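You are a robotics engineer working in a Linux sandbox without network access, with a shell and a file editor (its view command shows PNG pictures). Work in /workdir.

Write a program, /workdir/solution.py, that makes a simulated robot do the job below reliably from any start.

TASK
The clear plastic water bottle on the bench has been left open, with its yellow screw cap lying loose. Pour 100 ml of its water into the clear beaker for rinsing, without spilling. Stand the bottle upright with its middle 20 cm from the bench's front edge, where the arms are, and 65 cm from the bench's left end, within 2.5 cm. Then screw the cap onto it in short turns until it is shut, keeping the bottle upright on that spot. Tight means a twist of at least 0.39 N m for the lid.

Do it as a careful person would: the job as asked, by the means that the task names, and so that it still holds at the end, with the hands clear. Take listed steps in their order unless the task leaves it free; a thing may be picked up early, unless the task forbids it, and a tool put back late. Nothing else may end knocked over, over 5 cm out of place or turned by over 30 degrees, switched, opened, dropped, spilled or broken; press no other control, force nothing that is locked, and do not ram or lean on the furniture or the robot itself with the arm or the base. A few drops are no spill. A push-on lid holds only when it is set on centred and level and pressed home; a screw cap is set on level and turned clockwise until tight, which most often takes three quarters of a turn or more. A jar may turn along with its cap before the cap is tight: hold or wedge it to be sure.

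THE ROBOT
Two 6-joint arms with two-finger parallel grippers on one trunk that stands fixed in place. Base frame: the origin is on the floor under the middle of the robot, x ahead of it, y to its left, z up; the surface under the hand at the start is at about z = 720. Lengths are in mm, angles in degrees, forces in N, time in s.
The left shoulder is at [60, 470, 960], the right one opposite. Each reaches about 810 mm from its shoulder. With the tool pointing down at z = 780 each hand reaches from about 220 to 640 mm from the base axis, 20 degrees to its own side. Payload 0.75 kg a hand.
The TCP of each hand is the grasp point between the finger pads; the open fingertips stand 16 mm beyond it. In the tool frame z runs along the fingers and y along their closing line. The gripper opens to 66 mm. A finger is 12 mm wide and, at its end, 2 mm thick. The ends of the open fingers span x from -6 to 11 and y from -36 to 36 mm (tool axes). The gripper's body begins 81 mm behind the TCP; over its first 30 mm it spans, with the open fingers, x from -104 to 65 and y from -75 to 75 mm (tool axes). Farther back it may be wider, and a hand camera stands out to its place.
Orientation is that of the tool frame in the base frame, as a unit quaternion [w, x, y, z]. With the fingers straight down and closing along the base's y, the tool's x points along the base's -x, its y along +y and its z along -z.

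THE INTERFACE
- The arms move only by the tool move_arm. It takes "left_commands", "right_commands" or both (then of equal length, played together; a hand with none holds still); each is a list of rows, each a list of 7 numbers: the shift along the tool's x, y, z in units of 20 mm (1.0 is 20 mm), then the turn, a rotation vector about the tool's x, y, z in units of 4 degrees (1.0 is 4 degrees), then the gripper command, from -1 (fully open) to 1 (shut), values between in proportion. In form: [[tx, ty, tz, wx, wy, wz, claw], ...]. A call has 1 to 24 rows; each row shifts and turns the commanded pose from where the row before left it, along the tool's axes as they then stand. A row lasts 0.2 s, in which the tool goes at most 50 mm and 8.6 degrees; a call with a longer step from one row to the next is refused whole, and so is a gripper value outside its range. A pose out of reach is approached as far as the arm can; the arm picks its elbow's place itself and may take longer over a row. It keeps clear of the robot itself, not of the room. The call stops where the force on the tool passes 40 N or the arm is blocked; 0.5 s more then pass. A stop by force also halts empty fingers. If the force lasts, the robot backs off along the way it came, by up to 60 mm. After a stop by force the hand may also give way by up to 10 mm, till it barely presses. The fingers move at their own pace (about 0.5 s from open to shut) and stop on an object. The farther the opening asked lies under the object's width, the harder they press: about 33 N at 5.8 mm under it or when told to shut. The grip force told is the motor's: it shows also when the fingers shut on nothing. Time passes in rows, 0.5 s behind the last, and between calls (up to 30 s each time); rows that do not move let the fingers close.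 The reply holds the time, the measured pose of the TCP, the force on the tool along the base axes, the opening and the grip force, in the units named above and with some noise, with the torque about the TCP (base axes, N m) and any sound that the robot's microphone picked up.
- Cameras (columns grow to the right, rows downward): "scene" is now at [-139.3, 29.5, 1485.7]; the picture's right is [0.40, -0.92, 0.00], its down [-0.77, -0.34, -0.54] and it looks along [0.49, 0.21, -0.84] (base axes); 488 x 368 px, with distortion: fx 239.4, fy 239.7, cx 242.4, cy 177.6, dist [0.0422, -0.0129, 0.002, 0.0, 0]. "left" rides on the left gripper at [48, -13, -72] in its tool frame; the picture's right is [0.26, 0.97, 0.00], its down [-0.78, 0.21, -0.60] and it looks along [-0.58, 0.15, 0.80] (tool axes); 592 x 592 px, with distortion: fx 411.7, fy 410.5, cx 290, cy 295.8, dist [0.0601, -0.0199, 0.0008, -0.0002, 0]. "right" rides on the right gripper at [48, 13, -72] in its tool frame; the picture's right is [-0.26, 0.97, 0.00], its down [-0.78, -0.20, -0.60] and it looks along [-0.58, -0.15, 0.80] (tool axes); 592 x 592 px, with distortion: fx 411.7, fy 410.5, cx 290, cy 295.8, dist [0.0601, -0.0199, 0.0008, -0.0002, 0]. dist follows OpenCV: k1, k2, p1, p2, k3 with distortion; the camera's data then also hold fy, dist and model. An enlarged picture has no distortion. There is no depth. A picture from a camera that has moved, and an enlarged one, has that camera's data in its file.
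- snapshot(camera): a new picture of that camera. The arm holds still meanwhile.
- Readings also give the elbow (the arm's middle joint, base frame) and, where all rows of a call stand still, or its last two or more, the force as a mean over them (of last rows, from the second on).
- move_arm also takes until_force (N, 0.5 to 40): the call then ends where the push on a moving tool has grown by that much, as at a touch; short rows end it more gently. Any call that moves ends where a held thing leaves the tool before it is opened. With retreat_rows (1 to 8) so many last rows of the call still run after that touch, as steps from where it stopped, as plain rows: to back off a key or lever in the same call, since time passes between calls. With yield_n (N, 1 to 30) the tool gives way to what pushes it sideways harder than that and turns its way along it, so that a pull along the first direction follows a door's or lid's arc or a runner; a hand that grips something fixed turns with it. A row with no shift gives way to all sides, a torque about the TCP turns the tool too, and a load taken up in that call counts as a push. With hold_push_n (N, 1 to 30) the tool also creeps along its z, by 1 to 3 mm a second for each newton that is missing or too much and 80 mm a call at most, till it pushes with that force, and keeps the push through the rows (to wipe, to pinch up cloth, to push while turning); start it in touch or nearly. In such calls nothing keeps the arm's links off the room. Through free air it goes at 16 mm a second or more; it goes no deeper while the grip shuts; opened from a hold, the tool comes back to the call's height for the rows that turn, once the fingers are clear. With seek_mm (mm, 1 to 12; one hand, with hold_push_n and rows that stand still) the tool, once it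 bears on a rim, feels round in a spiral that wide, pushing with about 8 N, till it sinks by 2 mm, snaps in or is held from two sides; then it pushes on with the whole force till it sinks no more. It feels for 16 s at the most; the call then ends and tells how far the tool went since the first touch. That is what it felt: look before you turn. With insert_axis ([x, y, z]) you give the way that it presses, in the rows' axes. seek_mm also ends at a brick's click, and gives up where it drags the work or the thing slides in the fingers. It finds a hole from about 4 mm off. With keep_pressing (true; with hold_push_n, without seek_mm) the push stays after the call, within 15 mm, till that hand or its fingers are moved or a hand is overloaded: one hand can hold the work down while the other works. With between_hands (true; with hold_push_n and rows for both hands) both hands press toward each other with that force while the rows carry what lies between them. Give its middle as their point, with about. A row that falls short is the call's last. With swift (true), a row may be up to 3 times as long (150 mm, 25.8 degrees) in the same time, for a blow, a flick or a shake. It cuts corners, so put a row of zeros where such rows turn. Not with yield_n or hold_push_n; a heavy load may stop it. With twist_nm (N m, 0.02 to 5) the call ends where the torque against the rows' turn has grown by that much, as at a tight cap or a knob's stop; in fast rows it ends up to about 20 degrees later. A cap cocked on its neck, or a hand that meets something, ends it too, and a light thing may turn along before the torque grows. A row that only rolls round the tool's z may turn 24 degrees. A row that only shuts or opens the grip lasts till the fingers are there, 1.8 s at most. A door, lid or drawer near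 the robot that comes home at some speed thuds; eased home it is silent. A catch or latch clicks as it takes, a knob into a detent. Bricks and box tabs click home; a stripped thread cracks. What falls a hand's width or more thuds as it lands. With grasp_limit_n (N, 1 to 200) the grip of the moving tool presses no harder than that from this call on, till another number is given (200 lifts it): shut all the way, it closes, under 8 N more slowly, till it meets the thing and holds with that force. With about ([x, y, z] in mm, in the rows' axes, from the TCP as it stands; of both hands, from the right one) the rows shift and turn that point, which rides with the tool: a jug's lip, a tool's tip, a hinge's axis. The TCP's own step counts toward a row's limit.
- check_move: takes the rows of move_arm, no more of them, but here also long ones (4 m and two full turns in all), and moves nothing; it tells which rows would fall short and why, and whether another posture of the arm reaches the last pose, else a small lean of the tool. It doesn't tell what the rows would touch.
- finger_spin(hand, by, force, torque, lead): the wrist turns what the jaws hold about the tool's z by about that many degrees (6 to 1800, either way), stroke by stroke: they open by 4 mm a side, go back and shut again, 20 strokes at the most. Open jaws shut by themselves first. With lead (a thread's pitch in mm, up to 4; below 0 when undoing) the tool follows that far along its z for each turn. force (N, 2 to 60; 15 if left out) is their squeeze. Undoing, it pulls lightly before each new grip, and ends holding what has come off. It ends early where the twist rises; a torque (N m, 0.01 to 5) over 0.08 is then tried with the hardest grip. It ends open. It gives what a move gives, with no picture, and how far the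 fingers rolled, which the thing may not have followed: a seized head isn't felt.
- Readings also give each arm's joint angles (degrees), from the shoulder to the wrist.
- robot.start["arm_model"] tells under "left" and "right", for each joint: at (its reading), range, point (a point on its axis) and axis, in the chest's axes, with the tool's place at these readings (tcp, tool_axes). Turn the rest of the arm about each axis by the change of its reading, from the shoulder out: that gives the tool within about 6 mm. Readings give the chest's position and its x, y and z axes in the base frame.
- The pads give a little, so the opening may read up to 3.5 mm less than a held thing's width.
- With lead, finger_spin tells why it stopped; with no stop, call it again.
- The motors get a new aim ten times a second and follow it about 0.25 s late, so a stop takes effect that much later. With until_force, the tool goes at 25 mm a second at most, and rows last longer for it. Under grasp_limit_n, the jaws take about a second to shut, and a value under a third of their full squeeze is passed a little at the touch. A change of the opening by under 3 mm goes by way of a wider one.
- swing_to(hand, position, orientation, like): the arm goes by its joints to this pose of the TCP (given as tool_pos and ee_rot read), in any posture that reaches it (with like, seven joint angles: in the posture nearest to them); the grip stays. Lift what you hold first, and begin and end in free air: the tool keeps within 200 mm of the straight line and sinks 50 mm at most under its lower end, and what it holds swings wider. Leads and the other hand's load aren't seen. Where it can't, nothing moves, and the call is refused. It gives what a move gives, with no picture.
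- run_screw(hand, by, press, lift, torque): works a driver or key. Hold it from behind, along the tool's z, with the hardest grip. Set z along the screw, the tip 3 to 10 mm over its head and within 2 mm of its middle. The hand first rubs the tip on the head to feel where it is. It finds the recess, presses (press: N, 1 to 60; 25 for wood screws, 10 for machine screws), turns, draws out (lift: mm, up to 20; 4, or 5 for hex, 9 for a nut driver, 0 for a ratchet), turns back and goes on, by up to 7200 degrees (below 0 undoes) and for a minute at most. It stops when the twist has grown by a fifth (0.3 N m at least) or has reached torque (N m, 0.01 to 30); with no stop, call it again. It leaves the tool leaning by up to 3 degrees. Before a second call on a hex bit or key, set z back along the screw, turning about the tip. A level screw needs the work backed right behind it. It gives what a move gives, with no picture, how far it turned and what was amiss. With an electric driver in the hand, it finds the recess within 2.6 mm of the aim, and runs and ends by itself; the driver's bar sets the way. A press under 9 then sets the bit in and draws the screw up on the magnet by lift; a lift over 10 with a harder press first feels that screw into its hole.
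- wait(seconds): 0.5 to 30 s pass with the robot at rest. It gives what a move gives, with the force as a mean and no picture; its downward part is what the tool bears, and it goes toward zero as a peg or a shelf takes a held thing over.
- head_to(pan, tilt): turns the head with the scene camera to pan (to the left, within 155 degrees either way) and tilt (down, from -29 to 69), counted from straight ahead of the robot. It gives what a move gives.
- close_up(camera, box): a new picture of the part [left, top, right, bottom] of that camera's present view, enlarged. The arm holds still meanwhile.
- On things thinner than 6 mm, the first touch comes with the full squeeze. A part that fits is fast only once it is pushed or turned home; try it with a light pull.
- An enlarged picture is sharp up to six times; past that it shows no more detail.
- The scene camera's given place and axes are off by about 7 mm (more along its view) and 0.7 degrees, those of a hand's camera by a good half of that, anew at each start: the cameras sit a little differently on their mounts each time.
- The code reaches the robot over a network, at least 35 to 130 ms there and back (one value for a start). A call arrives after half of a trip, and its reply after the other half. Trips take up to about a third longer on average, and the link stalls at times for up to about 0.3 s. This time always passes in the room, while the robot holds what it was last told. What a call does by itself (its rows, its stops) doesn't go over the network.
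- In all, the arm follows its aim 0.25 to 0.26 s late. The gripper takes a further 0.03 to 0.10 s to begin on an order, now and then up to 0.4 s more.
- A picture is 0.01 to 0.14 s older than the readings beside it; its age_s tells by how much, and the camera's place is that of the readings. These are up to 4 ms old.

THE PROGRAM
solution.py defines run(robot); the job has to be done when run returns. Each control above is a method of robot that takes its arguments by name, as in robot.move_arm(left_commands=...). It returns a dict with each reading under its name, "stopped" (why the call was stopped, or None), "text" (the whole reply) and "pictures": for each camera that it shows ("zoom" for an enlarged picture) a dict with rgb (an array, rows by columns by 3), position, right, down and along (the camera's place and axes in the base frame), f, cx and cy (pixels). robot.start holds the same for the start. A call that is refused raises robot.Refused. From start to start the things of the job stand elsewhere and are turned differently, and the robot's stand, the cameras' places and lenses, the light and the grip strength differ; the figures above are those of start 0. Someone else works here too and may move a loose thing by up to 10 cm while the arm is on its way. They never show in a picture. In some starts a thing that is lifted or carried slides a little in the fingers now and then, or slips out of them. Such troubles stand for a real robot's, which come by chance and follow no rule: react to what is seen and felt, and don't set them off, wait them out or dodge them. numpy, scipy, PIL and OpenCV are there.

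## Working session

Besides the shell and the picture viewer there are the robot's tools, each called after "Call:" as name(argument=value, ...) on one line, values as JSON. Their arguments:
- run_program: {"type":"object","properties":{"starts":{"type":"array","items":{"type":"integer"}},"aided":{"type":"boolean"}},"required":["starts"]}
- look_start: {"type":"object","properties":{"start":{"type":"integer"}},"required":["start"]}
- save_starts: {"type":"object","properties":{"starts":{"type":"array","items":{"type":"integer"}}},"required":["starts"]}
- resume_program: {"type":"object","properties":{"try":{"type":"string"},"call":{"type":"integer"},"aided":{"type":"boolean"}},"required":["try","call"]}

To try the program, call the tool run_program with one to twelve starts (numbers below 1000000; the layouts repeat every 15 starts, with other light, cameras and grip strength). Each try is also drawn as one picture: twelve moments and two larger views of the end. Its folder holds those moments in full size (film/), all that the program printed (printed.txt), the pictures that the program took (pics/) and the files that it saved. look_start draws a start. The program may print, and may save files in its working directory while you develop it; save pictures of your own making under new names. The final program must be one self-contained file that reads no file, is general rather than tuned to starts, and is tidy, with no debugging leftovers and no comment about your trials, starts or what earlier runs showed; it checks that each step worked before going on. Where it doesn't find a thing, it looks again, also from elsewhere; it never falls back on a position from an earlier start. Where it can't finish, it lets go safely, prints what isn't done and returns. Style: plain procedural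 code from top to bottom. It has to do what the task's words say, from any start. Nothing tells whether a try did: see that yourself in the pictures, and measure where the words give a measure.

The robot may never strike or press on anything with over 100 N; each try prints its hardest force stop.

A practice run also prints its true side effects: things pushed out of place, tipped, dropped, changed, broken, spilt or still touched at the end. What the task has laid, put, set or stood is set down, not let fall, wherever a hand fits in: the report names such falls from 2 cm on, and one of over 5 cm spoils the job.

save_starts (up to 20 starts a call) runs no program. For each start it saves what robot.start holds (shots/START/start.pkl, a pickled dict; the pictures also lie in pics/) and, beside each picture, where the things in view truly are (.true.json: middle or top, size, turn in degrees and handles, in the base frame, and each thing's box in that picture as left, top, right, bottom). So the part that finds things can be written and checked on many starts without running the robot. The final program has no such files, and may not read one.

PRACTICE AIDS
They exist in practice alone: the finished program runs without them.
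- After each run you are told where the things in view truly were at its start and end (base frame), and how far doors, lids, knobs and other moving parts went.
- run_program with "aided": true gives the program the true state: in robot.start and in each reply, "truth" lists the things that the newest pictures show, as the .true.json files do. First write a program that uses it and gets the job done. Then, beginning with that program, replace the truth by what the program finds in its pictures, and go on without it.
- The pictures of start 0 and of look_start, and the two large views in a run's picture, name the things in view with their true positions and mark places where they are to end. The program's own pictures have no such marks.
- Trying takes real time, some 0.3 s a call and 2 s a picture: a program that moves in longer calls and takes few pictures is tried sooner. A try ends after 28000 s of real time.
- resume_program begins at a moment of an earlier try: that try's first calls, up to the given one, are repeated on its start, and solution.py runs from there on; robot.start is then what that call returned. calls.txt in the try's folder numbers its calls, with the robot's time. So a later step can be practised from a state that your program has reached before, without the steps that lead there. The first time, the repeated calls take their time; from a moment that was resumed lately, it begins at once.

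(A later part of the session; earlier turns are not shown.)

```bash
cd /workdir && ls && wc -l parts/*.py hooks.py exp.py && cat parts/p1*.py
```

```text
__pycache__
ba.py
dev.py
devlib.py
ed.py
edgefit.py
exp.py
hooks.py
lib0.py
map.pkl
map.py
mk.sh
mont.py
old
parts
parts_ctx5
pics
runs
shots
solution.py
start0
t1.py
t10.py
t11.py
t12.py
t2.py
t20.py
t21.py
t22.py
t23.py
t24.py
t25.py
t26.py
t27.py
t28.py
t3.py
t30.py
t31.py
t32.py
t33.py
t34.py
t35.py
t36.py
t37.py
t38.py
t39.py
t4.py
t40.py
t41.py
t42.py
t43.py
t44.py
t45.py
t46.py
t47.py
t48.py
t49.py
t5.py
t50.py
t51.py
t52.py
t53.py
t54.py
t55.py
t56.py
t57.py
t58.py
t59.py
t6.py
t60.py
t61.py
t62.py
t7.py
  287 parts/p1_arm.py
  121 parts/p2_cam.py
  168 parts/p3_find.py
   97 parts/p4_plan.py
   79 parts/p5_survey.py
  553 parts/p6_job.py
   32 hooks.py
    0 exp.py
 1337 total
"""Pour 100 ml from the bottle into the beaker, stand the bottle on its spot and screw its cap on."""
import cv2
import numpy as np
from scipy.optimize import least_squares
from scipy.spatial.transform import Rotation

X, Y, Z = np.eye(3)

# The robot (mm, degrees).
SIDE = {'left': 1.0, 'right': -1.0}
SHOULDER = np.array([60.0, 470.0, 960.0])
UPPER_ARM = np.array([59.55, 0.0, 300.0])
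FOREARM, WRIST_TO_TCP = 300.0, 199.8
JOINT_LOW = np.array([-165, -95, 12, -165, -96, -165])
JOINT_HIGH = np.array([165, 62, 168, 165, 117, 165])
TOOL_AXES = np.array([[0.0, 0, 1], [0, 1, 0], [-1, 0, 0]])
STICKING = np.array([0.1, 0.4, 0.2, 0.1, 0.1, 0.1])
PLATFORM_FRONT, PLATFORM_TOP = 185.0, 835.0
LEFT_CAMERA = np.array([48.0, -13.0, -72.0])
OPEN, AJAR, NARROW, SHUT = -1.0, -0.5, 0.2, 1.0

# The things (mm). Heights count from the bench.
BENCH_Z = 720.0
BOTTLE_RADIUS, BOTTLE_HEIGHT, RING_RADIUS, RING_HEIGHT = 32.0, 213.0, 14.5, 199.5
LABEL_BOTTOM, LABEL_LINE = 63.6, 111.3
BEAKER_RADIUS, BEAKER_HEIGHT, BEAKER_FOOT_RADIUS = 34.5, 94.3, 24.0
BEAKER_BORE, BEAKER_FLOOR, MENISCUS = 32.6, 2.3, 1.1
CAP_RADIUS, CAP_HEIGHT = 16.0, 13.0
# How each thing looks from above: at each height, circles (radius, weight) that are or are not yellow or dark.
CAP_EDGE = [(CAP_RADIUS - 2, 1.0), (CAP_RADIUS + 0.5, -1.0)]
PATTERNS = {
    'bottle': [(RING_HEIGHT, [(RING_RADIUS, 1.0), (3, -0.5), (23, -1.0)])],
    'cap': [(CAP_HEIGHT / 2, [(5, 0.3), (CAP_RADIUS - 2, 0.7), (CAP_RADIUS + 5, -0.3), (CAP_RADIUS + 14, -0.7)])],
    'beaker': [(BEAKER_HEIGHT, [(BEAKER_RADIUS, 0.6), (BEAKER_RADIUS - 5, -0.3), (BEAKER_RADIUS + 5, -0.3)]),
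               (1.5, [(BEAKER_FOOT_RADIUS, 0.5), (BEAKER_FOOT_RADIUS - 8, -0.25), (BEAKER_FOOT_RADIUS + 6, -0.25)])],
    'filled beaker': [(BEAKER_HEIGHT, [(BEAKER_RADIUS, 1.0), (BEAKER_RADIUS - 5, -0.5), (BEAKER_RADIUS + 5, -0.5)])],
    'beaker rim': [(BEAKER_HEIGHT, [(BEAKER_RADIUS, 1.0), (BEAKER_RADIUS - 3, -0.5), (BEAKER_RADIUS + 3, -0.5)])],
    'beaker foot': [(1.5, [(BEAKER_FOOT_RADIUS + off, weight) for off, weight in ((-2.8, -0.5), (-1.3, 0.5), (1.3, 0.5), (2.8, -0.5))])],
    'shut bottle': [(BOTTLE_HEIGHT, [(5, 0.3), (CAP_RADIUS - 3, 0.7), (CAP_RADIUS + 14, -1.0)])],
    'lying cap': [(height, CAP_EDGE) for height in (0.5, CAP_HEIGHT - 0.7)],
    'seated cap': [(BOTTLE_HEIGHT + 5.3, CAP_EDGE), (RING_HEIGHT, [(RING_RADIUS - 1, 0.6), (RING_RADIUS + 2.5, -0.6)])]}
SURE = {'bottle': 0.45, 'shut bottle': 0.6, 'cap': 0.75, 'lying cap': 0.9, 'seated cap': 0.7,
        'beaker': 0.35, 'filled beaker': 0.3, 'beaker rim': 0.3}
# Outlines: a height from the thing's middle, a radius, and an arc that counts from the side that faces the camera.
CAP_OUTLINE = [(-CAP_HEIGHT / 2, 15.7, -70, 70), (6.0, 14.4, 110, 250)]
RING_OUTLINE = [(-1.2, 15.7, -90, 90)]
# The opening on the cap and on the bottle's body.
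WIDTHS = {'left': (27.0, 34.0), 'right': (54.0, 63.5)}

# The job.
WANTED_ML = 100.0
FROM_FRONT, FROM_LEFT_END, SPOT_RADIUS = 200.0, 650.0, 25.0
TIGHT_NM, WRIST_FRICTION_NM = 0.39, 0.08

# What is known at present: the last readings, the commanded poses and the calibration.
state = {}


class Trouble(Exception):
    """A step did not work."""


def check(condition, complaint):
    if not condition:
        raise Trouble(complaint)


# ---------------------------------------------------------------- geometry

def rot(vector):
    """Rotation matrix of a rotation vector in degrees."""
    return cv2.Rodrigues(np.radians(np.asarray(vector, float)))[0]


def rotvec(matrix):
    return Rotation.from_matrix(matrix).as_rotvec(degrees=True)


def unit(v):
    return v / np.linalg.norm(v, axis=-1, keepdims=True)


def heading(yaw):
    return rot(Z * yaw) @ X


def distance(a, b):
    return float(np.linalg.norm(np.subtract(a, b)))


def bearing(v):
    return np.degrees(np.arctan2(v[1], v[0]))


def at(xy, z):
    return np.array([xy[0], xy[1], z], float)


def pointing(yaw, pitch, roll=0.0):
    """Tool orientation with the fingers toward yaw and pitch degrees under the horizon."""
    return rot(Z * yaw) @ rot(Y * pitch) @ rot(X * roll) @ TOOL_AXES


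def shoulder(hand):
    return SHOULDER * [1, SIDE[hand], 1]


def forward(hand, q):
    """Tool pose at the six joint angles q."""
    s = SIDE[hand]
    R = rot(-s * q[0] * Z) @ rot(q[1] * Y)
    p = shoulder(hand) + R @ UPPER_ARM
    R = R @ rot((q[2] - 90) * Y)
    p = p + FOREARM * R[:, 0]
    R = R @ rot(-s * q[3] * X) @ rot(q[4] * Y) @ rot(-s * q[5] * X)
    return p + WRIST_TO_TCP * R[:, 0], R @ TOOL_AXES


def inverse(hand, p, R, near):
    """Joint angles for a tool pose, with the wrist bent the same way as in near; out of reach, the arm is stretched."""
    s = SIDE[hand]
    w = p - WRIST_TO_TCP * R[:, 2] - shoulder(hand)
    upper, d = np.linalg.norm(UPPER_ARM), np.linalg.norm(w)
    lift = np.arccos(np.clip((upper ** 2 + d ** 2 - FOREARM ** 2) / (2 * upper * d), -1, 1))
    bend = np.arccos(np.clip((upper ** 2 + FOREARM ** 2 - d ** 2) / (2 * upper * FOREARM), -1, 1))
    rise = np.degrees(np.arcsin(w[2] / d) + lift)
    drop = 180 - rise - np.degrees(bend)
    q2 = bearing(UPPER_ARM[[0, 2]]) - rise
    W = (rot(Z * bearing(w)) @ rot(Y * drop)).T @ R @ TOOL_AXES.T
    a, b, c = bearing([-W[2, 0], W[1, 0]]), np.degrees(np.arccos(np.clip(W[0, 0], -1, 1))), bearing([W[0, 2], W[0, 1]])
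    flip = 0 if near[4] > 0 else 180
    q = np.array([-s * bearing(w), q2, 90 + drop - q2, -s * (a + flip), np.copysign(b, near[4]), -s * (c + flip)])
    return near + (q - near + 180) % 360 - 180


def joint_margin(q):
    return min((q - JOINT_LOW).min(), (JOINT_HIGH - q).min())


# ---------------------------------------------------------------- moving the arms

def call(control, **arguments):
    try:
        state['reading'] = getattr(state['robot'], control)(**arguments)
    except state['robot'].Refused as refusal:
        raise Trouble(f'{control} was refused: {refusal}')
    return state['reading']


def joints(hand):
    return np.delete(np.array(state['reading'][hand + '_joint angles'], float), 2)


def opening(hand):
    return state['reading'][hand + '_gripper_width']


def read_pose(hand):
    w, x, y, z = state['reading'][hand + '_ee_rot']
    return np.array(state['reading'][hand + '_tool_pos'], float), Rotation.from_quat([x, y, z, w]).as_matrix()


def corrected(hand, q, errors, p, R):
    """Where a frame that rides on the tool truly is, when it reads (p, R) at the joint readings q.

    errors holds the zero errors of the six joints, then the tilt and the shift of the arm's foot.
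    """
    p0, R0 = forward(hand, q)
    p1, R1 = forward(hand, q + errors[:6])
    tilt = rot(errors[6:9])
    return shoulder(hand) + errors[9:] + tilt @ (p1 + R1 @ R0.T @ (p - p0) - shoulder(hand)), tilt @ R1 @ R0.T @ R


def tool(hand):
    """The true pose of the tool."""
    return corrected(hand, joints(hand), state['errors'][hand], *read_pose(hand))


def tool_at(hand, q):
    """The true pose of the tool at the joint readings q."""
    return corrected(hand, q, state['errors'][hand], *forward(hand, q))


def motor_angles(hand, p, R, near=None):
    """The joint readings at which the tool truly is at (p, R)."""
    errors = state['errors'][hand]
    back = rot(errors[6:9]).T
    p = shoulder(hand) + back @ (p - shoulder(hand) - errors[9:])
    return inverse(hand, p, back @ R, joints(hand) if near is None else near) - errors[:6]


def rows_between(hand, start, end, step, turn):
    (p0, R0), (p1, R1) = start, end
    spin = rotvec(R0.T @ R1)
    n = int(np.ceil(max(np.linalg.norm(p1 - p0) / step, np.linalg.norm(spin) / turn, 1e-6)))
    return [[*((R0 @ rot(spin * i / n)).T @ (p1 - p0) / (20 * n)), *(spin / (4 * n)), state['grip'][hand]] for i in range(n)]


def drive(hand, postures, step=30.0, turn=6.0, rest=0, **options):
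    """Lead the command in straight lines through the poses of these joint readings; False if the arm stopped."""
    poses = [state['command'][hand]] + [forward(hand, q) for q in postures]
    rows = [row for a, b in zip(poses, poses[1:]) for row in rows_between(hand, a, b, step, turn)]
    rows = np.array(rows + [[0] * 6 + [state['grip'][hand]]] * rest, float)
    for part in np.array_split(rows, -(-len(rows) // 24)):
        if call('move_arm', **{hand + '_commands': part.tolist()}, **options)['stopped']:
            state['command'][hand] = read_pose(hand)
            return False
    state['command'][hand] = poses[-1]
    return True


def commanded(hand):
    """The joint readings of the commanded pose."""
    return inverse(hand, *state['command'][hand], joints(hand))


def move(hand, p, R, **options):
    """Go straight to (p, R) through free air."""
    check(drive(hand, [motor_angles(hand, p, R)], **options), f'the {hand} arm was stopped on its way')


def turn_joint(hand, number, by, **options):
    check(drive(hand, [commanded(hand) + by * np.eye(6)[number - 1]], **options), f'the {hand} arm was stopped')


def shoulder_lead(hand):
    """By how many degrees the shoulder's command lies below its reading."""
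    return commanded(hand)[1] - joints(hand)[1]


def resting_lead(hand):
    """Nod the arm up and down again to feel the lead at which its shoulder, stuck by friction, does not creep."""
    leads = []
    for by in (-4, 4):
        turn_joint(hand, 2, by, step=12, rest=2)
        leads.append(shoulder_lead(hand))
    note('nod', hand, *leads)
    return np.mean(leads)


def ease(hand, lead):
    turn_joint(hand, 2, lead - shoulder_lead(hand))


def settle(hand, p, R, within=1.0, tries=12, weights=(1, 1, 1)):
    """Work against the joints' friction till the tool is at (p, R); gives what is still missing."""
    goal, before, gain = motor_angles(hand, p, R), np.full(6, np.inf), np.full(6, 0.8)
    for _ in range(tries):
        here, axes = tool(hand)
        if np.linalg.norm((p - here) * weights) < within and np.linalg.norm(rotvec(R @ axes.T)) < 0.6 + 0.2 * within:
            break
        now = inverse(hand, *read_pose(hand), goal)
        gain = np.where(np.abs(now - before) < 0.3 * np.abs(goal - now), np.minimum(gain * 1.6, 4), 0.8)
        extra = np.clip((gain - 0.8) * (goal - now), -STICKING, STICKING)
        before = now
        if not drive(hand, [commanded(hand) + 0.8 * (goal - now) + extra]):
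            break
    return p - tool(hand)[0]


def glide(hand, p, R, step=6.0, within=1.0, weights=(1, 1, 1)):
    """Go to (p, R) in short steps that keep to the straight line."""
    start = tool(hand)[0]
    parts = int(np.ceil(np.linalg.norm(p - start) / step))
    for point in np.linspace(start, p, parts + 1)[1:-1]:
        settle(hand, point, R, 2 * within, 3, weights)
    return settle(hand, p, R, within, 12, weights)


def swing(hand, q):
    """Go by the joints to the posture q, in free air."""
    p, R = forward(hand, q)
    call('swing_to', hand=hand, position=p.tolist(), orientation=np.roll(Rotation.from_matrix(R).as_quat(), 1).tolist(),
         like=np.insert(q, 2, 0.0).tolist())
    state['command'][hand] = (p, R)


def set_grip(hand, value):
    state['grip'][hand] = value
    drive(hand, [], rest=3)


def holds(hand):
    """Whether the left hand is shut on the cap, or the right hand on the bottle."""
    return state['grip'][hand] == SHUT and 10 < opening(hand) < WIDTHS[hand][1]
```

```bash
cd /workdir && cat parts/p2*.py
```

```text
# ---------------------------------------------------------------- cameras

def view_of(camera, picture):
    """A picture with its lens and the pose that the camera has by the calibration."""
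    place = np.array(picture['position'], float)
    if camera in SIDE:
        p, R = read_pose(camera)
        place = p + R @ (LEFT_CAMERA * [1, SIDE[camera], 1])
    view = dict(camera=camera, rgb=np.ascontiguousarray(picture['rgb']), dist=np.array(picture.get('dist', np.zeros(5)), float),
                K=np.array([[picture['f'], 0, picture['cx']], [0, picture.get('fy', picture['f']), picture['cy']], [0, 0, 1]]),
                read=(place, Rotation.from_matrix(np.array([picture[k] for k in ('right', 'down', 'along')]).T).as_matrix()),
                q=joints(camera) if camera in SIDE else None)
    view['p'], view['R'] = camera_pose(view, state['errors'].get(camera), state['mounts'][camera])
    return view


def camera_pose(view, errors, mount):
    p, R = view['read']
    p, R = p + R @ mount[3:], R @ rot(mount[:3])
    return (p, R) if view['q'] is None else corrected(view['camera'], view['q'], errors, p, R)


def snapshot(camera):
    """A picture taken at rest, with fresh readings to go with it."""
    call('wait', seconds=0.5)
    return view_of(camera, state['robot'].snapshot(camera=camera)['pictures'][camera])


def look_at(camera, point, radius, wide):
    """An enlarged picture of what lies within radius of the point; wide is a picture from the camera's present place."""
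    height, width = wide['rgb'].shape[:2]
    half = wide['K'][0, 0] * radius / ((np.asarray(point) - wide['p']) @ wide['R'][:, 2])
    half = np.clip(half, width / 12, width / 2) * np.array([1, height / width])
    centre = np.clip(project(wide, point), half, [width, height] - half)
    box = [int(round(v)) for v in (*(centre - half), *(centre + half))]
    return view_of(camera, state['robot'].close_up(camera=camera, box=box)['pictures']['zoom'])


def in_hand(view):
    """A hand camera's view with its pose in that tool's frame."""
    p, R = tool(view['camera'])
    return dict(view, p=R.T @ (view['p'] - p), R=R.T @ view['R'])


def project(view, points):
    """Pixels of points (any shape by 3) in the base frame."""
    local = (np.asarray(points, float) - view['p']) @ view['R']
    depth = np.maximum(local[..., 2], 1e-3)
    x, y = np.clip(local[..., 0] / depth, -1.6, 1.6), np.clip(local[..., 1] / depth, -1.6, 1.6)
    k1, k2, p1, p2 = view['dist'][:4]
    r2 = x * x + y * y
    radial = 1 + k1 * r2 + k2 * r2 * r2
    u, v = x * radial + 2 * p1 * x * y + p2 * (r2 + 2 * x * x), y * radial + p1 * (r2 + 2 * y * y) + 2 * p2 * x * y
    return np.stack([u, v], axis=-1) * np.diag(view['K'])[:2] + view['K'][:2, 2]


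def sight_lines(view, pixels):
    """Directions of pixels in the camera's own axes."""
    flat = cv2.undistortPoints(np.array(pixels, float).reshape(-1, 1, 2), view['K'], view['dist'])[:, 0]
    return np.c_[flat, np.ones(len(flat))]


# ---------------------------------------------------------------- calibration

def landmarks(view):
    """SIFT features, leaving out the black parts of the robot."""
    grey = cv2.cvtColor(view['rgb'], cv2.COLOR_RGB2GRAY)
    black = cv2.morphologyEx((grey < 0.4 * np.percentile(grey, 80)).astype(np.uint8), cv2.MORPH_OPEN, np.ones((21, 21)))
    sift = cv2.SIFT_create(nfeatures=1200, contrastThreshold=0.012, enable_precise_upscale=True)
    points, traits = sift.detectAndCompute(grey, 1 - cv2.dilate(black, np.ones((9, 9))))
    return sight_lines(view, [k.pt for k in points]), np.sqrt(traits / traits.sum(axis=1, keepdims=True))


def matched_lines(views):
    """For all pairs of views, the sight lines that meet: first view, second view, first line, second line."""
    found = [landmarks(view) for view in views]
    pairs = []
    for i, (lines_i, traits_i) in enumerate(found):
        for j, (lines_j, traits_j) in enumerate(found[:i]):
            if np.linalg.norm(views[i]['p'] - views[j]['p']) < 20:
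                continue
            likeness = traits_i @ traits_j.T
            second, first = np.sqrt(np.abs(1 - np.partition(likeness, -2, axis=1)[:, -2:])).T
            clear = first < 0.75 * second
            a, b = lines_i[clear], lines_j[likeness.argmax(axis=1)[clear]]
            moved = np.linalg.norm(a - b, axis=1) > 0.01
            a, b = a[moved], b[moved]
            agree = cv2.findEssentialMat(a[:, :2], b[:, :2], np.eye(3), cv2.RANSAC, 0.999, 0.0025)[1] if len(a) >= 12 else None
            if agree is not None and agree.sum() >= 12:
                pairs += [(i, j, u, v) for u, v, ok in zip(a, b, agree.ravel()) if ok]
    return [np.array(column) for column in zip(*pairs)]


def fit_calibration(views):
    """Find the joints' zero errors and the cameras' mounts with which the sight lines meet."""
    first, second, lines_a, lines_b = matched_lines(views)
    arm, mount = [1.0, 0.4, 0.4, 4, 2, 3, 0.3, 0.3, 0.1, 4, 4, 3], [0.3] * 3 + [4.0] * 3
    spread = np.array(arm + arm + mount + mount + [0.6] * 3 + [6.0] * 3)

    def unpack(x):
        x = x * spread
        return dict(zip(SIDE, x[:24].reshape(2, 12))), dict(zip((*SIDE, 'scene'), x[24:].reshape(3, 6)))

    def misses(x):
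        errors, mounts = unpack(x)
        poses = [camera_pose(view, errors.get(view['camera']), mounts[view['camera']]) for view in views]
        p, R = np.array([pose[0] for pose in poses]), np.array([pose[1] for pose in poses])
        a, b = np.einsum('nij,nj->ni', R[first], lines_a), np.einsum('nij,nj->ni', R[second], lines_b)
        across_a, across_b = np.cross(p[first] - p[second], a), np.cross(p[first] - p[second], b)
        return 600 * (across_a * b).sum(axis=1) / np.sqrt((across_a ** 2 + across_b ** 2).sum(axis=1))

    x = np.zeros(len(spread))
    for scale in (30, 10, 3, 1.5, 0.8, 0.6, 0.6, 0.6):
        weight = 0.5 * scale / (scale ** 2 + misses(x) ** 2)
        x = least_squares(lambda x: np.r_[misses(x) * weight, x], x, max_nfev=3).x
    state['errors'], state['mounts'] = unpack(x)
    for view in views:
        view['p'], view['R'] = camera_pose(view, state['errors'].get(view['camera']), state['mounts'][view['camera']])
    check(len(first) > 500 and np.median(np.abs(misses(x))) < 1, 'the cameras could not be calibrated')
```

```bash
cd /workdir && cat parts/p3*.py
```

```text
# ---------------------------------------------------------------- finding things

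def balanced(view):
    """The picture with its colour cast and exposure taken out: what is plain grey and well lit is about 1."""
    if 'balanced' not in view:
        rgb = view['rgb'].astype(np.float32)
        grey = rgb.mean(axis=2)
        plain = (np.ptp(rgb, axis=2) < 0.25 * grey) & (grey > 45) & (grey < 240)
        white = np.percentile(rgb[plain], 70, axis=0) if plain.mean() > 0.03 else np.full(3, 160.0)
        view['balanced'] = rgb / white.astype(np.float32)
    return view['balanced']


def yellowness(view):
    red, green, blue = cv2.split(cv2.GaussianBlur(balanced(view), (0, 0), 0.6))
    return np.clip((np.minimum(red, 1.3 * green) - blue - 2 * np.maximum(green - red, 0)) / (red + 0.2), 0, 1)


def greenness(view):
    red, green, blue = cv2.split(cv2.GaussianBlur(balanced(view), (0, 0), 0.8))
    return np.clip((green - np.maximum(red, blue)) / (green + 0.05) / 0.2, 0, 1)


def dark_lines(view, width):
    """How much darker than their surroundings the features are that are less than width pixels wide."""
    grey = cv2.GaussianBlur(balanced(view).mean(axis=2), (0, 0), 0.6)
    size = 2 * int(width / 2) + 3
    around = cv2.morphologyEx(grey, cv2.MORPH_CLOSE, cv2.getStructuringElement(cv2.MORPH_ELLIPSE, (size, size)))
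    return 1 - grey / np.maximum(around, 0.25) - np.maximum(0.25 - around, 0) * 4


def sample(view, image, points, outside=0.0):
    """The image's values at a grid of points (rows by columns by 3)."""
    return cv2.remap(image, project(view, points).astype(np.float32), None, cv2.INTER_LINEAR, borderValue=(outside,) * 3)


def level_grid(centre, half, step, z):
    """Points of a level square; x grows along the rows and y along the columns."""
    ticks = np.arange(-round(half / step), round(half / step) + 1) * step
    return np.stack(np.broadcast_arrays(centre[0] + ticks[:, None], centre[1] + ticks[None, :], z), axis=-1)


def circle_kernel(radius, step):
    ticks = np.arange(-int(radius / step) - 3, int(radius / step) + 4)
    kernel = np.exp(-0.5 * (np.hypot(ticks[:, None], ticks[None, :]) - radius / step) ** 2)
    return kernel / kernel.sum()


def pattern_scores(view, thing, centre, half, step, lift=0.0):
    """How well the circles of a thing fit the picture, for each place of a level square."""
    if 'beaker' in thing:
        image = np.clip(dark_lines(view, 6 * view['K'][0, 0] / distance(at(centre, BENCH_Z + 50), view['p'])) / 0.3, 0, 1)
    else:
        image = np.clip((yellowness(view) - 0.08) / 0.25, 0, 1)
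    border = round(45 / step)
    scores = 0
    for height, circles in PATTERNS[thing]:
        top = sample(view, image, level_grid(centre, (round(half / step) + border) * step, step, BENCH_Z + height + lift))
        for radius, weight in circles:
            scores = scores + weight * cv2.filter2D(top, -1, circle_kernel(radius, step))[border:-border, border:-border]
    return scores


def locate(views, thing, centre, half, step, lift=0.0):
    """The place (x, y) where a thing fits the pictures best, and the score there."""
    scores = sum(np.maximum(pattern_scores(view, thing, centre, half, step, lift), 0) for view in views)
    best = np.unravel_index(np.argmax(scores), scores.shape)
    return level_grid(centre, half, step, 0)[best][:2], float(scores[best])


def edge_steps(view, origin, yaw, offsets, length):
    """How much of a line on the bench is a sharp step in brightness, for lines shifted from the origin toward yaw."""
    along = np.arange(-length / 2, length / 2, 2.0)
    points = at(origin, BENCH_Z) + offsets[:, None, None] * heading(yaw) + along[None, :, None] * heading(yaw + 90)
    grey = np.log(sample(view, balanced(view).mean(axis=2), points, outside=np.nan) + 0.1)
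    grey = cv2.blur(grey, (5, 1))
    near = np.abs(np.roll(grey, 3, axis=0) - np.roll(grey, -3, axis=0))
    far = np.abs(np.roll(grey, 8, axis=0) - np.roll(grey, -8, axis=0))
    steps = np.nan_to_num(np.clip((2 * near - far) / 0.2, 0, 1)).mean(axis=1)
    steps[:8] = steps[-8:] = 0
    return steps


def bench_edge(views, origin, yaw, reach, length):
    """The first long edge that all views agree on, from the origin toward yaw: its outward normal and distance."""
    offsets, yaws = np.arange(0.0, reach), yaw + np.arange(-6, 6.1, 0.25)
    steps = np.array([np.min([cv2.dilate(edge_steps(view, origin, a, offsets, length), np.ones((3, 1)))[:, 0]
                              for view in views], axis=0) for a in yaws])
    found = np.flatnonzero(steps.max(axis=0) > 0.45)
    if len(found) == 0:
        return None
    window = cv2.GaussianBlur(steps, (0, 0), 1.5)[:, found[0]:found[0] + 10]
    turn, offset = np.unravel_index(np.argmax(window), window.shape)
    normal = heading(yaws[turn])[:2]
    return normal, normal @ origin + offsets[found[0] + offset]


def water_level(view, beaker):
    """The height of calm water in the beaker, from the edge of its bluish surface, and how clear that edge is."""
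    red, _, blue = cv2.split(cv2.GaussianBlur(view['rgb'].astype(np.float32), (0, 0), 1.0))
    tint = np.log((blue + 5) / (red + 5))
    heights = np.arange(BEAKER_FLOOR, 70, 0.1)
    centres, outward = at(beaker, BENCH_Z) + heights[:, None, None] * Z, np.array([heading(a) for a in range(0, 360, 2)])
    inside, outside = (sample(view, tint, centres + radius * outward) for radius in (BEAKER_BORE - 0.6, BEAKER_BORE + 1.0))
    edge = cv2.GaussianBlur(np.clip((inside - outside) / 0.06, -1, 1).mean(axis=1)[:, None], (0, 0), 3)[:, 0]
    return heights[np.argmax(edge)], edge.max()


def arc(view, image, centres, ups, radius, first, last):
    """The image's values along an arc round each centre; the angles count from the side that faces the camera."""
    sides = unit(np.cross(ups, view['p'] - centres))[:, None]
    fronts, angles = np.cross(sides, ups[:, None]), np.radians(np.linspace(first, last, 25))[:, None]
    return sample(view, image, centres[:, None] + radius * (np.cos(angles) * fronts + np.sin(angles) * sides), outside=np.nan)


def bottle_scores(view, blur, rings, ups):
    """How well the green edges of the label and the yellow ring fit the picture, for bottles with these rings and axes."""
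    green, yellow = (cv2.GaussianBlur(image, (0, 0), blur) for image in (greenness(view), np.clip((yellowness(view) - 0.05) / 0.15, 0, 1)))

    def label(height):
        return arc(view, green, rings + (height - RING_HEIGHT) * ups, ups, BOTTLE_RADIUS, -55, 55)

    line = label(LABEL_LINE) - (label(LABEL_LINE - 2.5) + label(LABEL_LINE + 2.5)) / 2
    edge = label(LABEL_BOTTOM + 0.7) - label(LABEL_BOTTOM - 0.7)
    ring = arc(view, yellow, rings, ups, RING_RADIUS, -173, 173) - arc(view, yellow, rings, ups, RING_RADIUS + 5, -173, 173)
    return (np.nan_to_num(line) + 0.5 * np.nan_to_num(edge) + np.nan_to_num(ring)).mean(axis=1)


def fit_bottle(view, pose, freedoms):
    """Fit the bottle's pose (ring, up) to the picture; each freedom is the largest shift and turn about the origin that is tried."""
    ticks = np.stack(np.meshgrid(*[np.linspace(-1, 1, 17)] * len(freedoms)), axis=-1).reshape(-1, len(freedoms))
    for share, blur in ((1, 5), (0.25, 2), (0.08, 1)):
        changes = share * ticks @ freedoms
        turns = Rotation.from_rotvec(changes[:, 3:], degrees=True)
        rings, ups = turns.apply(pose[0]) + changes[:, :3], turns.apply(pose[1])
        scores = bottle_scores(view, blur, rings, ups)
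        pose = rings[np.argmax(scores)], ups[np.argmax(scores)]
    return pose, scores.max()


def fit_outline(view, outline, pose, freedoms):
    """Fit a yellow thing's pose (middle, up) to its edges, by these of the three shifts and three turns; gives the share that fits."""
    red, green, blue = cv2.split(cv2.GaussianBlur(balanced(view), (0, 0), 0.7))
    yellow = np.minimum(red, 1.3 * green) - blue
    heights, radii, angles = np.array([(height, radius, angle) for height, radius, first, last in outline
                                       for angle in np.radians(np.linspace(first, last, 31))]).T[:, :, None]

    def moved(amounts):
        change = amounts @ np.eye(6)[freedoms]
        return pose[0] + change[:3], rot(change[3:]) @ pose[1]

    def misses(amounts):
        middle, up = moved(amounts)
        centres = middle + heights * up - view['p']
        return np.linalg.norm(edges * (centres @ up / (edges @ up))[:, None] - centres, axis=1) - radii[:, 0]

    for reach in (7, 3, 1.5, 0.8):
        side = unit(np.cross(pose[1], view['p'] - pose[0]))
        spokes = np.cos(angles) * np.cross(side, pose[1]) + np.sin(angles) * side
        points = (pose[0] + heights * pose[1])[:, None] + (radii + np.arange(-reach, reach, 0.05))[:, :, None] * spokes[:, None]
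        profile = sample(view, yellow, points, outside=np.nan)
        falls = np.nan_to_num(profile[:, :-10] - profile[:, 10:])
        edges = points[np.arange(len(points)), falls.argmax(axis=1) + 5] - view['p']
        fit = least_squares(misses, np.zeros(len(freedoms)), loss='cauchy', f_scale=0.15 * reach)
        pose = moved(fit.x)
    return pose, np.mean((np.abs(fit.fun) < 0.4) & (falls.max(axis=1) > 0.04))
```

```bash
cd /workdir && cat parts/p4*.py parts/p5*.py hooks.py
```

```text
# ---------------------------------------------------------------- choosing poses

HAND_POINTS = np.array([(x, y, z) for x in np.linspace(-104, 65, 7) for y in np.linspace(-75, 75, 7) for z in (-81, -111)]
                       + [(x, y, -50) for x in (30, 65) for y in (-30, 0, 30)]
                       + [(x, y, z) for x in (-45, 0, 45) for y in (-45, 0, 45) for z in (-160, -200, -235)]
                       + [(2, s * (38 - z / 4), z) for s in (-1, 1) for z in (16, -10, -35, -60)], float)
# The right hand takes the bottle from the side, and the left hand the cap from above.
POSTURE = {'right': np.array([45.0, 30, 100, 0, -50, 0]), 'left': np.array([50.0, 30, 70, 0, 60, 0])}
GRIP_HEIGHT, STAND_OFF = 105.0, 75.0
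HIGH_Z, CARRY_Z, POUR_Z, POUR_PITCH = 1030.0, 1000.0, 864.0, 15.0
ASIDE, ASIDE_YAW = (430.0, -260.0), 40.0
CAP_PITCH, CAP_IN_HAND = 70, np.array([2.0, 0.0, 12.0])


def clearance(p, R):
    """The least gap between a hand at (p, R) and the robot's platform or the beaker."""
    points = p + HAND_POINTS @ R.T
    platform = points[:, [0, 2]] - [PLATFORM_FRONT, PLATFORM_TOP]
    beaker = np.c_[np.linalg.norm(points[:, :2] - state['beaker'], axis=1) - BEAKER_RADIUS - 5, points[:, 2] - BENCH_Z - BEAKER_HEIGHT]
    return np.linalg.norm(np.maximum(np.r_[platform, beaker], 0), axis=1).min()


def fitness(hand, poses):
    """At least 0 where these poses, one after the other, are in reach and clear; 1 where there is ample room."""
    worst, q = 1.0, POSTURE[hand]
    for p, R in poses:
        q = motor_angles(hand, p, R, q)
        worst = min(worst, joint_margin(q) / 15, (abs(q[4]) - 6) / 20, (clearance(p, R) - 8) / 30)
    return worst


def best_yaw(hand, poses_at, liked, reach):
    """The fitness and the yaw, within reach of the liked one, at which the poses suit the arm best."""
    options = [(fitness(hand, poses_at(liked + turn)), turn) for turn in range(-reach, reach + 1, 5)]
    fit, turn = max(options, key=lambda option: option[0] - abs(option[1]) / 300)
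    return fit, liked + turn


def side_grip_poses(place, yaw, pitch):
    """Poses on the way to a bottle at this place: high before it, before it, round it, and lifting it."""
    R, grip = pointing(yaw, pitch), at(place, BENCH_Z + GRIP_HEIGHT)
    before = grip - STAND_OFF * heading(yaw)
    return [(at(before, HIGH_Z), R), (before, R), (grip, R), (at(grip, CARRY_Z), R)]


def best_side_grip(place, pitch):
    return best_yaw('right', lambda yaw: side_grip_poses(place, yaw, pitch), 55, 65)


def held_pose(hand, point, R):
    """The pose, as near to R as may be, in which the thing in the hand is upright and its mark is at the point."""
    mark, up = state['held'][hand]
    R = rot(np.degrees(np.cross(R @ up, Z))) @ R
    return point - R @ mark, R


def bottle_pose(place, lift, yaw):
    """The right hand's pose with the bottle upright, lift above this place."""
    return held_pose('right', at(place, BENCH_Z + RING_HEIGHT + lift), pointing(yaw, state['pitch']))


def cap_grip():
    """How the cap is to sit in the left hand: its middle and its axis. For a far spot the hand leans, to keep the elbow bent."""
    for pitch in range(CAP_PITCH, 57, -2):
        R = pointing(outward(state['spot']), pitch)
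        if motor_angles('left', at(state['spot'], BENCH_Z + BOTTLE_HEIGHT) - R @ CAP_IN_HAND, R, POSTURE['left'])[2] > 58:
            break
    return CAP_IN_HAND + (CAP_PITCH - pitch) / 8 * Z, R.T @ Z


def cap_pose(centre, yaw):
    """The left hand's pose with the cap level and its middle at centre."""
    return held_pose('left', centre, pointing(yaw, CAP_PITCH))


def pour_pose(yaw, roll):
    """The right hand's pose with the bottle rolled to its left; once it lies level, its lip is over the beaker."""
    ring, up = state['held']['right']
    lip = pointing(yaw, POUR_PITCH, -96) @ (ring + (BOTTLE_HEIGHT - RING_HEIGHT + 8) * up)
    return at(state['beaker'] - lip[:2], np.interp(roll, [0, 65], [CARRY_Z, POUR_Z])), pointing(yaw, POUR_PITCH, -roll)


def best_pour():
    return best_yaw('right', lambda yaw: [pour_pose(yaw, roll) for roll in (0, 35, 65, 98)], 25, 60)


def outward(place):
    """The yaw from the left shoulder to this place."""
    return bearing(place - shoulder('left')[:2])


def watch_pose(point, azimuth, away, elevation):
    """The left hand's pose with its camera so far away from the point, toward azimuth, and looking at it."""
    R = pointing(azimuth + 180, elevation + (10 if holds('left') else 30))
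    return point + away * pointing(azimuth, -elevation)[:, 2] - R @ LEFT_CAMERA, R


# ---------------------------------------------------------------- looking round

PARKED = np.array([-6.0, -24, 112, 0, 82, 0])
SURVEY = np.array([[26, -4, 100, 0, 77, -14], [31, 22, 62, -7, 89, -51], [45, 14, 88, -35, 75, -31], [66, 39, 46, -33, 105, -1],
                   [63, 38, 45, -11, 89, 39], [46, 31, 61, 9, 67, 49], [46, 33, 49, -8, 97, 13], [28, 29, 66, 36, 72, 15],
                   [34, 2, 104, 20, 52, 27]], float)
LOOK_BACK = np.array([39.0, 14, 81, 0, 85, -114])
WORK_AREA = np.array([450.0, 0.0, 760.0])


def travel(hand, q):
    """Go to the posture q with all joints turning evenly."""
    start = commanded(hand)
    parts = int(np.abs(q - start).max() / 15) + 1
    check(drive(hand, np.linspace(start, q, parts + 1)[1:], step=45, turn=8), f'the {hand} arm was stopped on its way')


def bench_lift(overview, views):
    """How much higher than BENCH_Z the bench lies, going by the heights at which the views agree on bottle and beaker."""
    lifts, scores = np.arange(-6.0, 7.0), 0
    for thing in ('bottle', 'beaker'):
        place = locate([overview], thing, WORK_AREA, 330, 1.5)[0]
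        showing = [view for view in views if np.abs(project(view, at(place, 800)) - view['K'][:2, 2]).max() < 250]
        scores = scores + np.array([locate([overview, *showing], thing, place, 9, 0.7, lift)[1] for lift in lifts])
    return np.average(lifts, weights=np.maximum(scores - 0.96 * scores.max(), 0))


def survey():
    """Calibrate arms and cameras on pictures from all round, and find the bottle's spot from the bench's edges."""
    call('head_to', pan=0, tilt=48)
    for hand in SIDE:
        travel(hand, PARKED)
    wide = state['wide'] = snapshot('scene')
    overview, left_end = look_at('scene', WORK_AREA, 380, wide), look_at('scene', [400, 660, 720], 250, wide)
    far = [look_at('scene', [620, y, 760], 230, wide) for y in (200, -220)]
    round_about, back = [], []
    for hand in SIDE:
        for q in SURVEY:
            travel(hand, q)
            round_about.append(snapshot(hand))
        travel(hand, LOOK_BACK)
        back.append(snapshot(hand))
        travel(hand, PARKED)
    fit_calibration([wide, overview, left_end, *far, *round_about, *back])
    front, end = bench_edge(back, (330, 0), 180, 230, 300), bench_edge([left_end], (400, 480), 90, 350, 240)
    check(front and end, 'the edges of the bench were not found')
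    state['spot'] = np.linalg.solve([front[0], end[0]], [front[1] - FROM_FRONT, end[1] - FROM_LEFT_END])
    lift = bench_lift(overview, round_about)
    note('survey', state['spot'], lift)
    for hand in SIDE:
        state['errors'][hand][-1] -= lift
    keep('survey')


def find(thing):
    """Where a thing is now: seen from the head, else from several places of the left hand."""
    place = locate([look_at('scene', WORK_AREA, 380, state['wide'])], thing, WORK_AREA, 330, 1.5)[0]
    place, score = locate([look_at('scene', at(place, BENCH_Z + PATTERNS[thing][0][0]), 150, state['wide'])], thing, place, 9, 1.0)
    note('find', thing, place, score)
    if score < SURE[thing]:
        for q in (PARKED, *SURVEY[[0, 1, 6, 7, 8]]):
            travel('left', q)
            place, score = locate([snapshot('left')], thing, WORK_AREA, 330, 1.5)
            note('find again', thing, place, score)
            if score >= SURE[thing]:
                break
        travel('left', PARKED)
    check(score >= SURE[thing], f'the {thing} was not found')
    return place


def confirm(view, thing, place, leeway):
    """The exact place of a thing that should be within leeway of this one."""
    found, score = locate([view], thing, place, leeway + 6, 0.3)
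    note('confirm', thing, found - place, score)
    check(score > 0.7 * SURE[thing] and distance(found, place) < leeway, f'the {thing} is no longer where it was')
    return found


import pickle, time, os
np.set_printoptions(precision=2, suppress=True, linewidth=200)
def _say(*a):
    with open('notes.txt', 'a') as f: print(*a, file=f)
def note(*a):
    _say('%6.1f' % state['reading']['t'], *[('%.2f' % x if isinstance(x, (float, np.floating)) else x) for x in a])
def keep(name, **more):
    pickle.dump(dict(state={k: v for k, v in state.items() if k != 'robot'}, **more), open(name + '.pkl', 'wb'))
    _say('KEPT', name, 'call', state['robot']._n - 1)
def restore(robot, path):
    d = pickle.load(open(path, 'rb')); state.update(d['state']); state['robot'] = robot; return d
def tell(tag, names=('deionised water bottle', 'lab beaker', 'lid')):
    if 'truth' not in state['robot'].start: return
    t = state['robot'].snapshot(camera='scene').get('truth') or []
    _say('  T', tag, state['reading']['t'], *['%s %d,%d,%d t%s y%d;' % (o['name'][-6:], *o['centre'], o.get('tilt'), o.get('yaw') or 0) for o in t if o['name'] in names])
_view_of = view_of
def view_of(camera, picture):
    v = _view_of(camera, picture)
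    if state.get('saving', True) and np.any(state['mounts'][camera]):
        os.makedirs('views', exist_ok=True)
        ok, png = cv2.imencode('.png', v['rgb'])
        pickle.dump({**v, 'rgb': png, 'tools': {h: tool(h) for h in SIDE}, 'held': dict(state['held']), 't': state['reading']['t']}, open('views/%03d_%s.pkl' % (state['robot']._n, camera), 'wb'))
    return v
_call = call
def call(control, **arguments):
    r = _call(control, **arguments)
    if r.get('stopped'): note('STOPPED', control, r['stopped'])
    for line in r['text'].splitlines():
        if 'sound' in line or 'heard' in line or 'microphone' in line: note('SOUND', line)
    with open('log.pkl', 'ab') as f:
        pickle.dump(dict(n=state['robot']._n, control=control, args=arguments, reading={k: v for k, v in r.items() if k not in ('pictures', 'text')}, cmd=dict(state['command'])), f)
    return r
```

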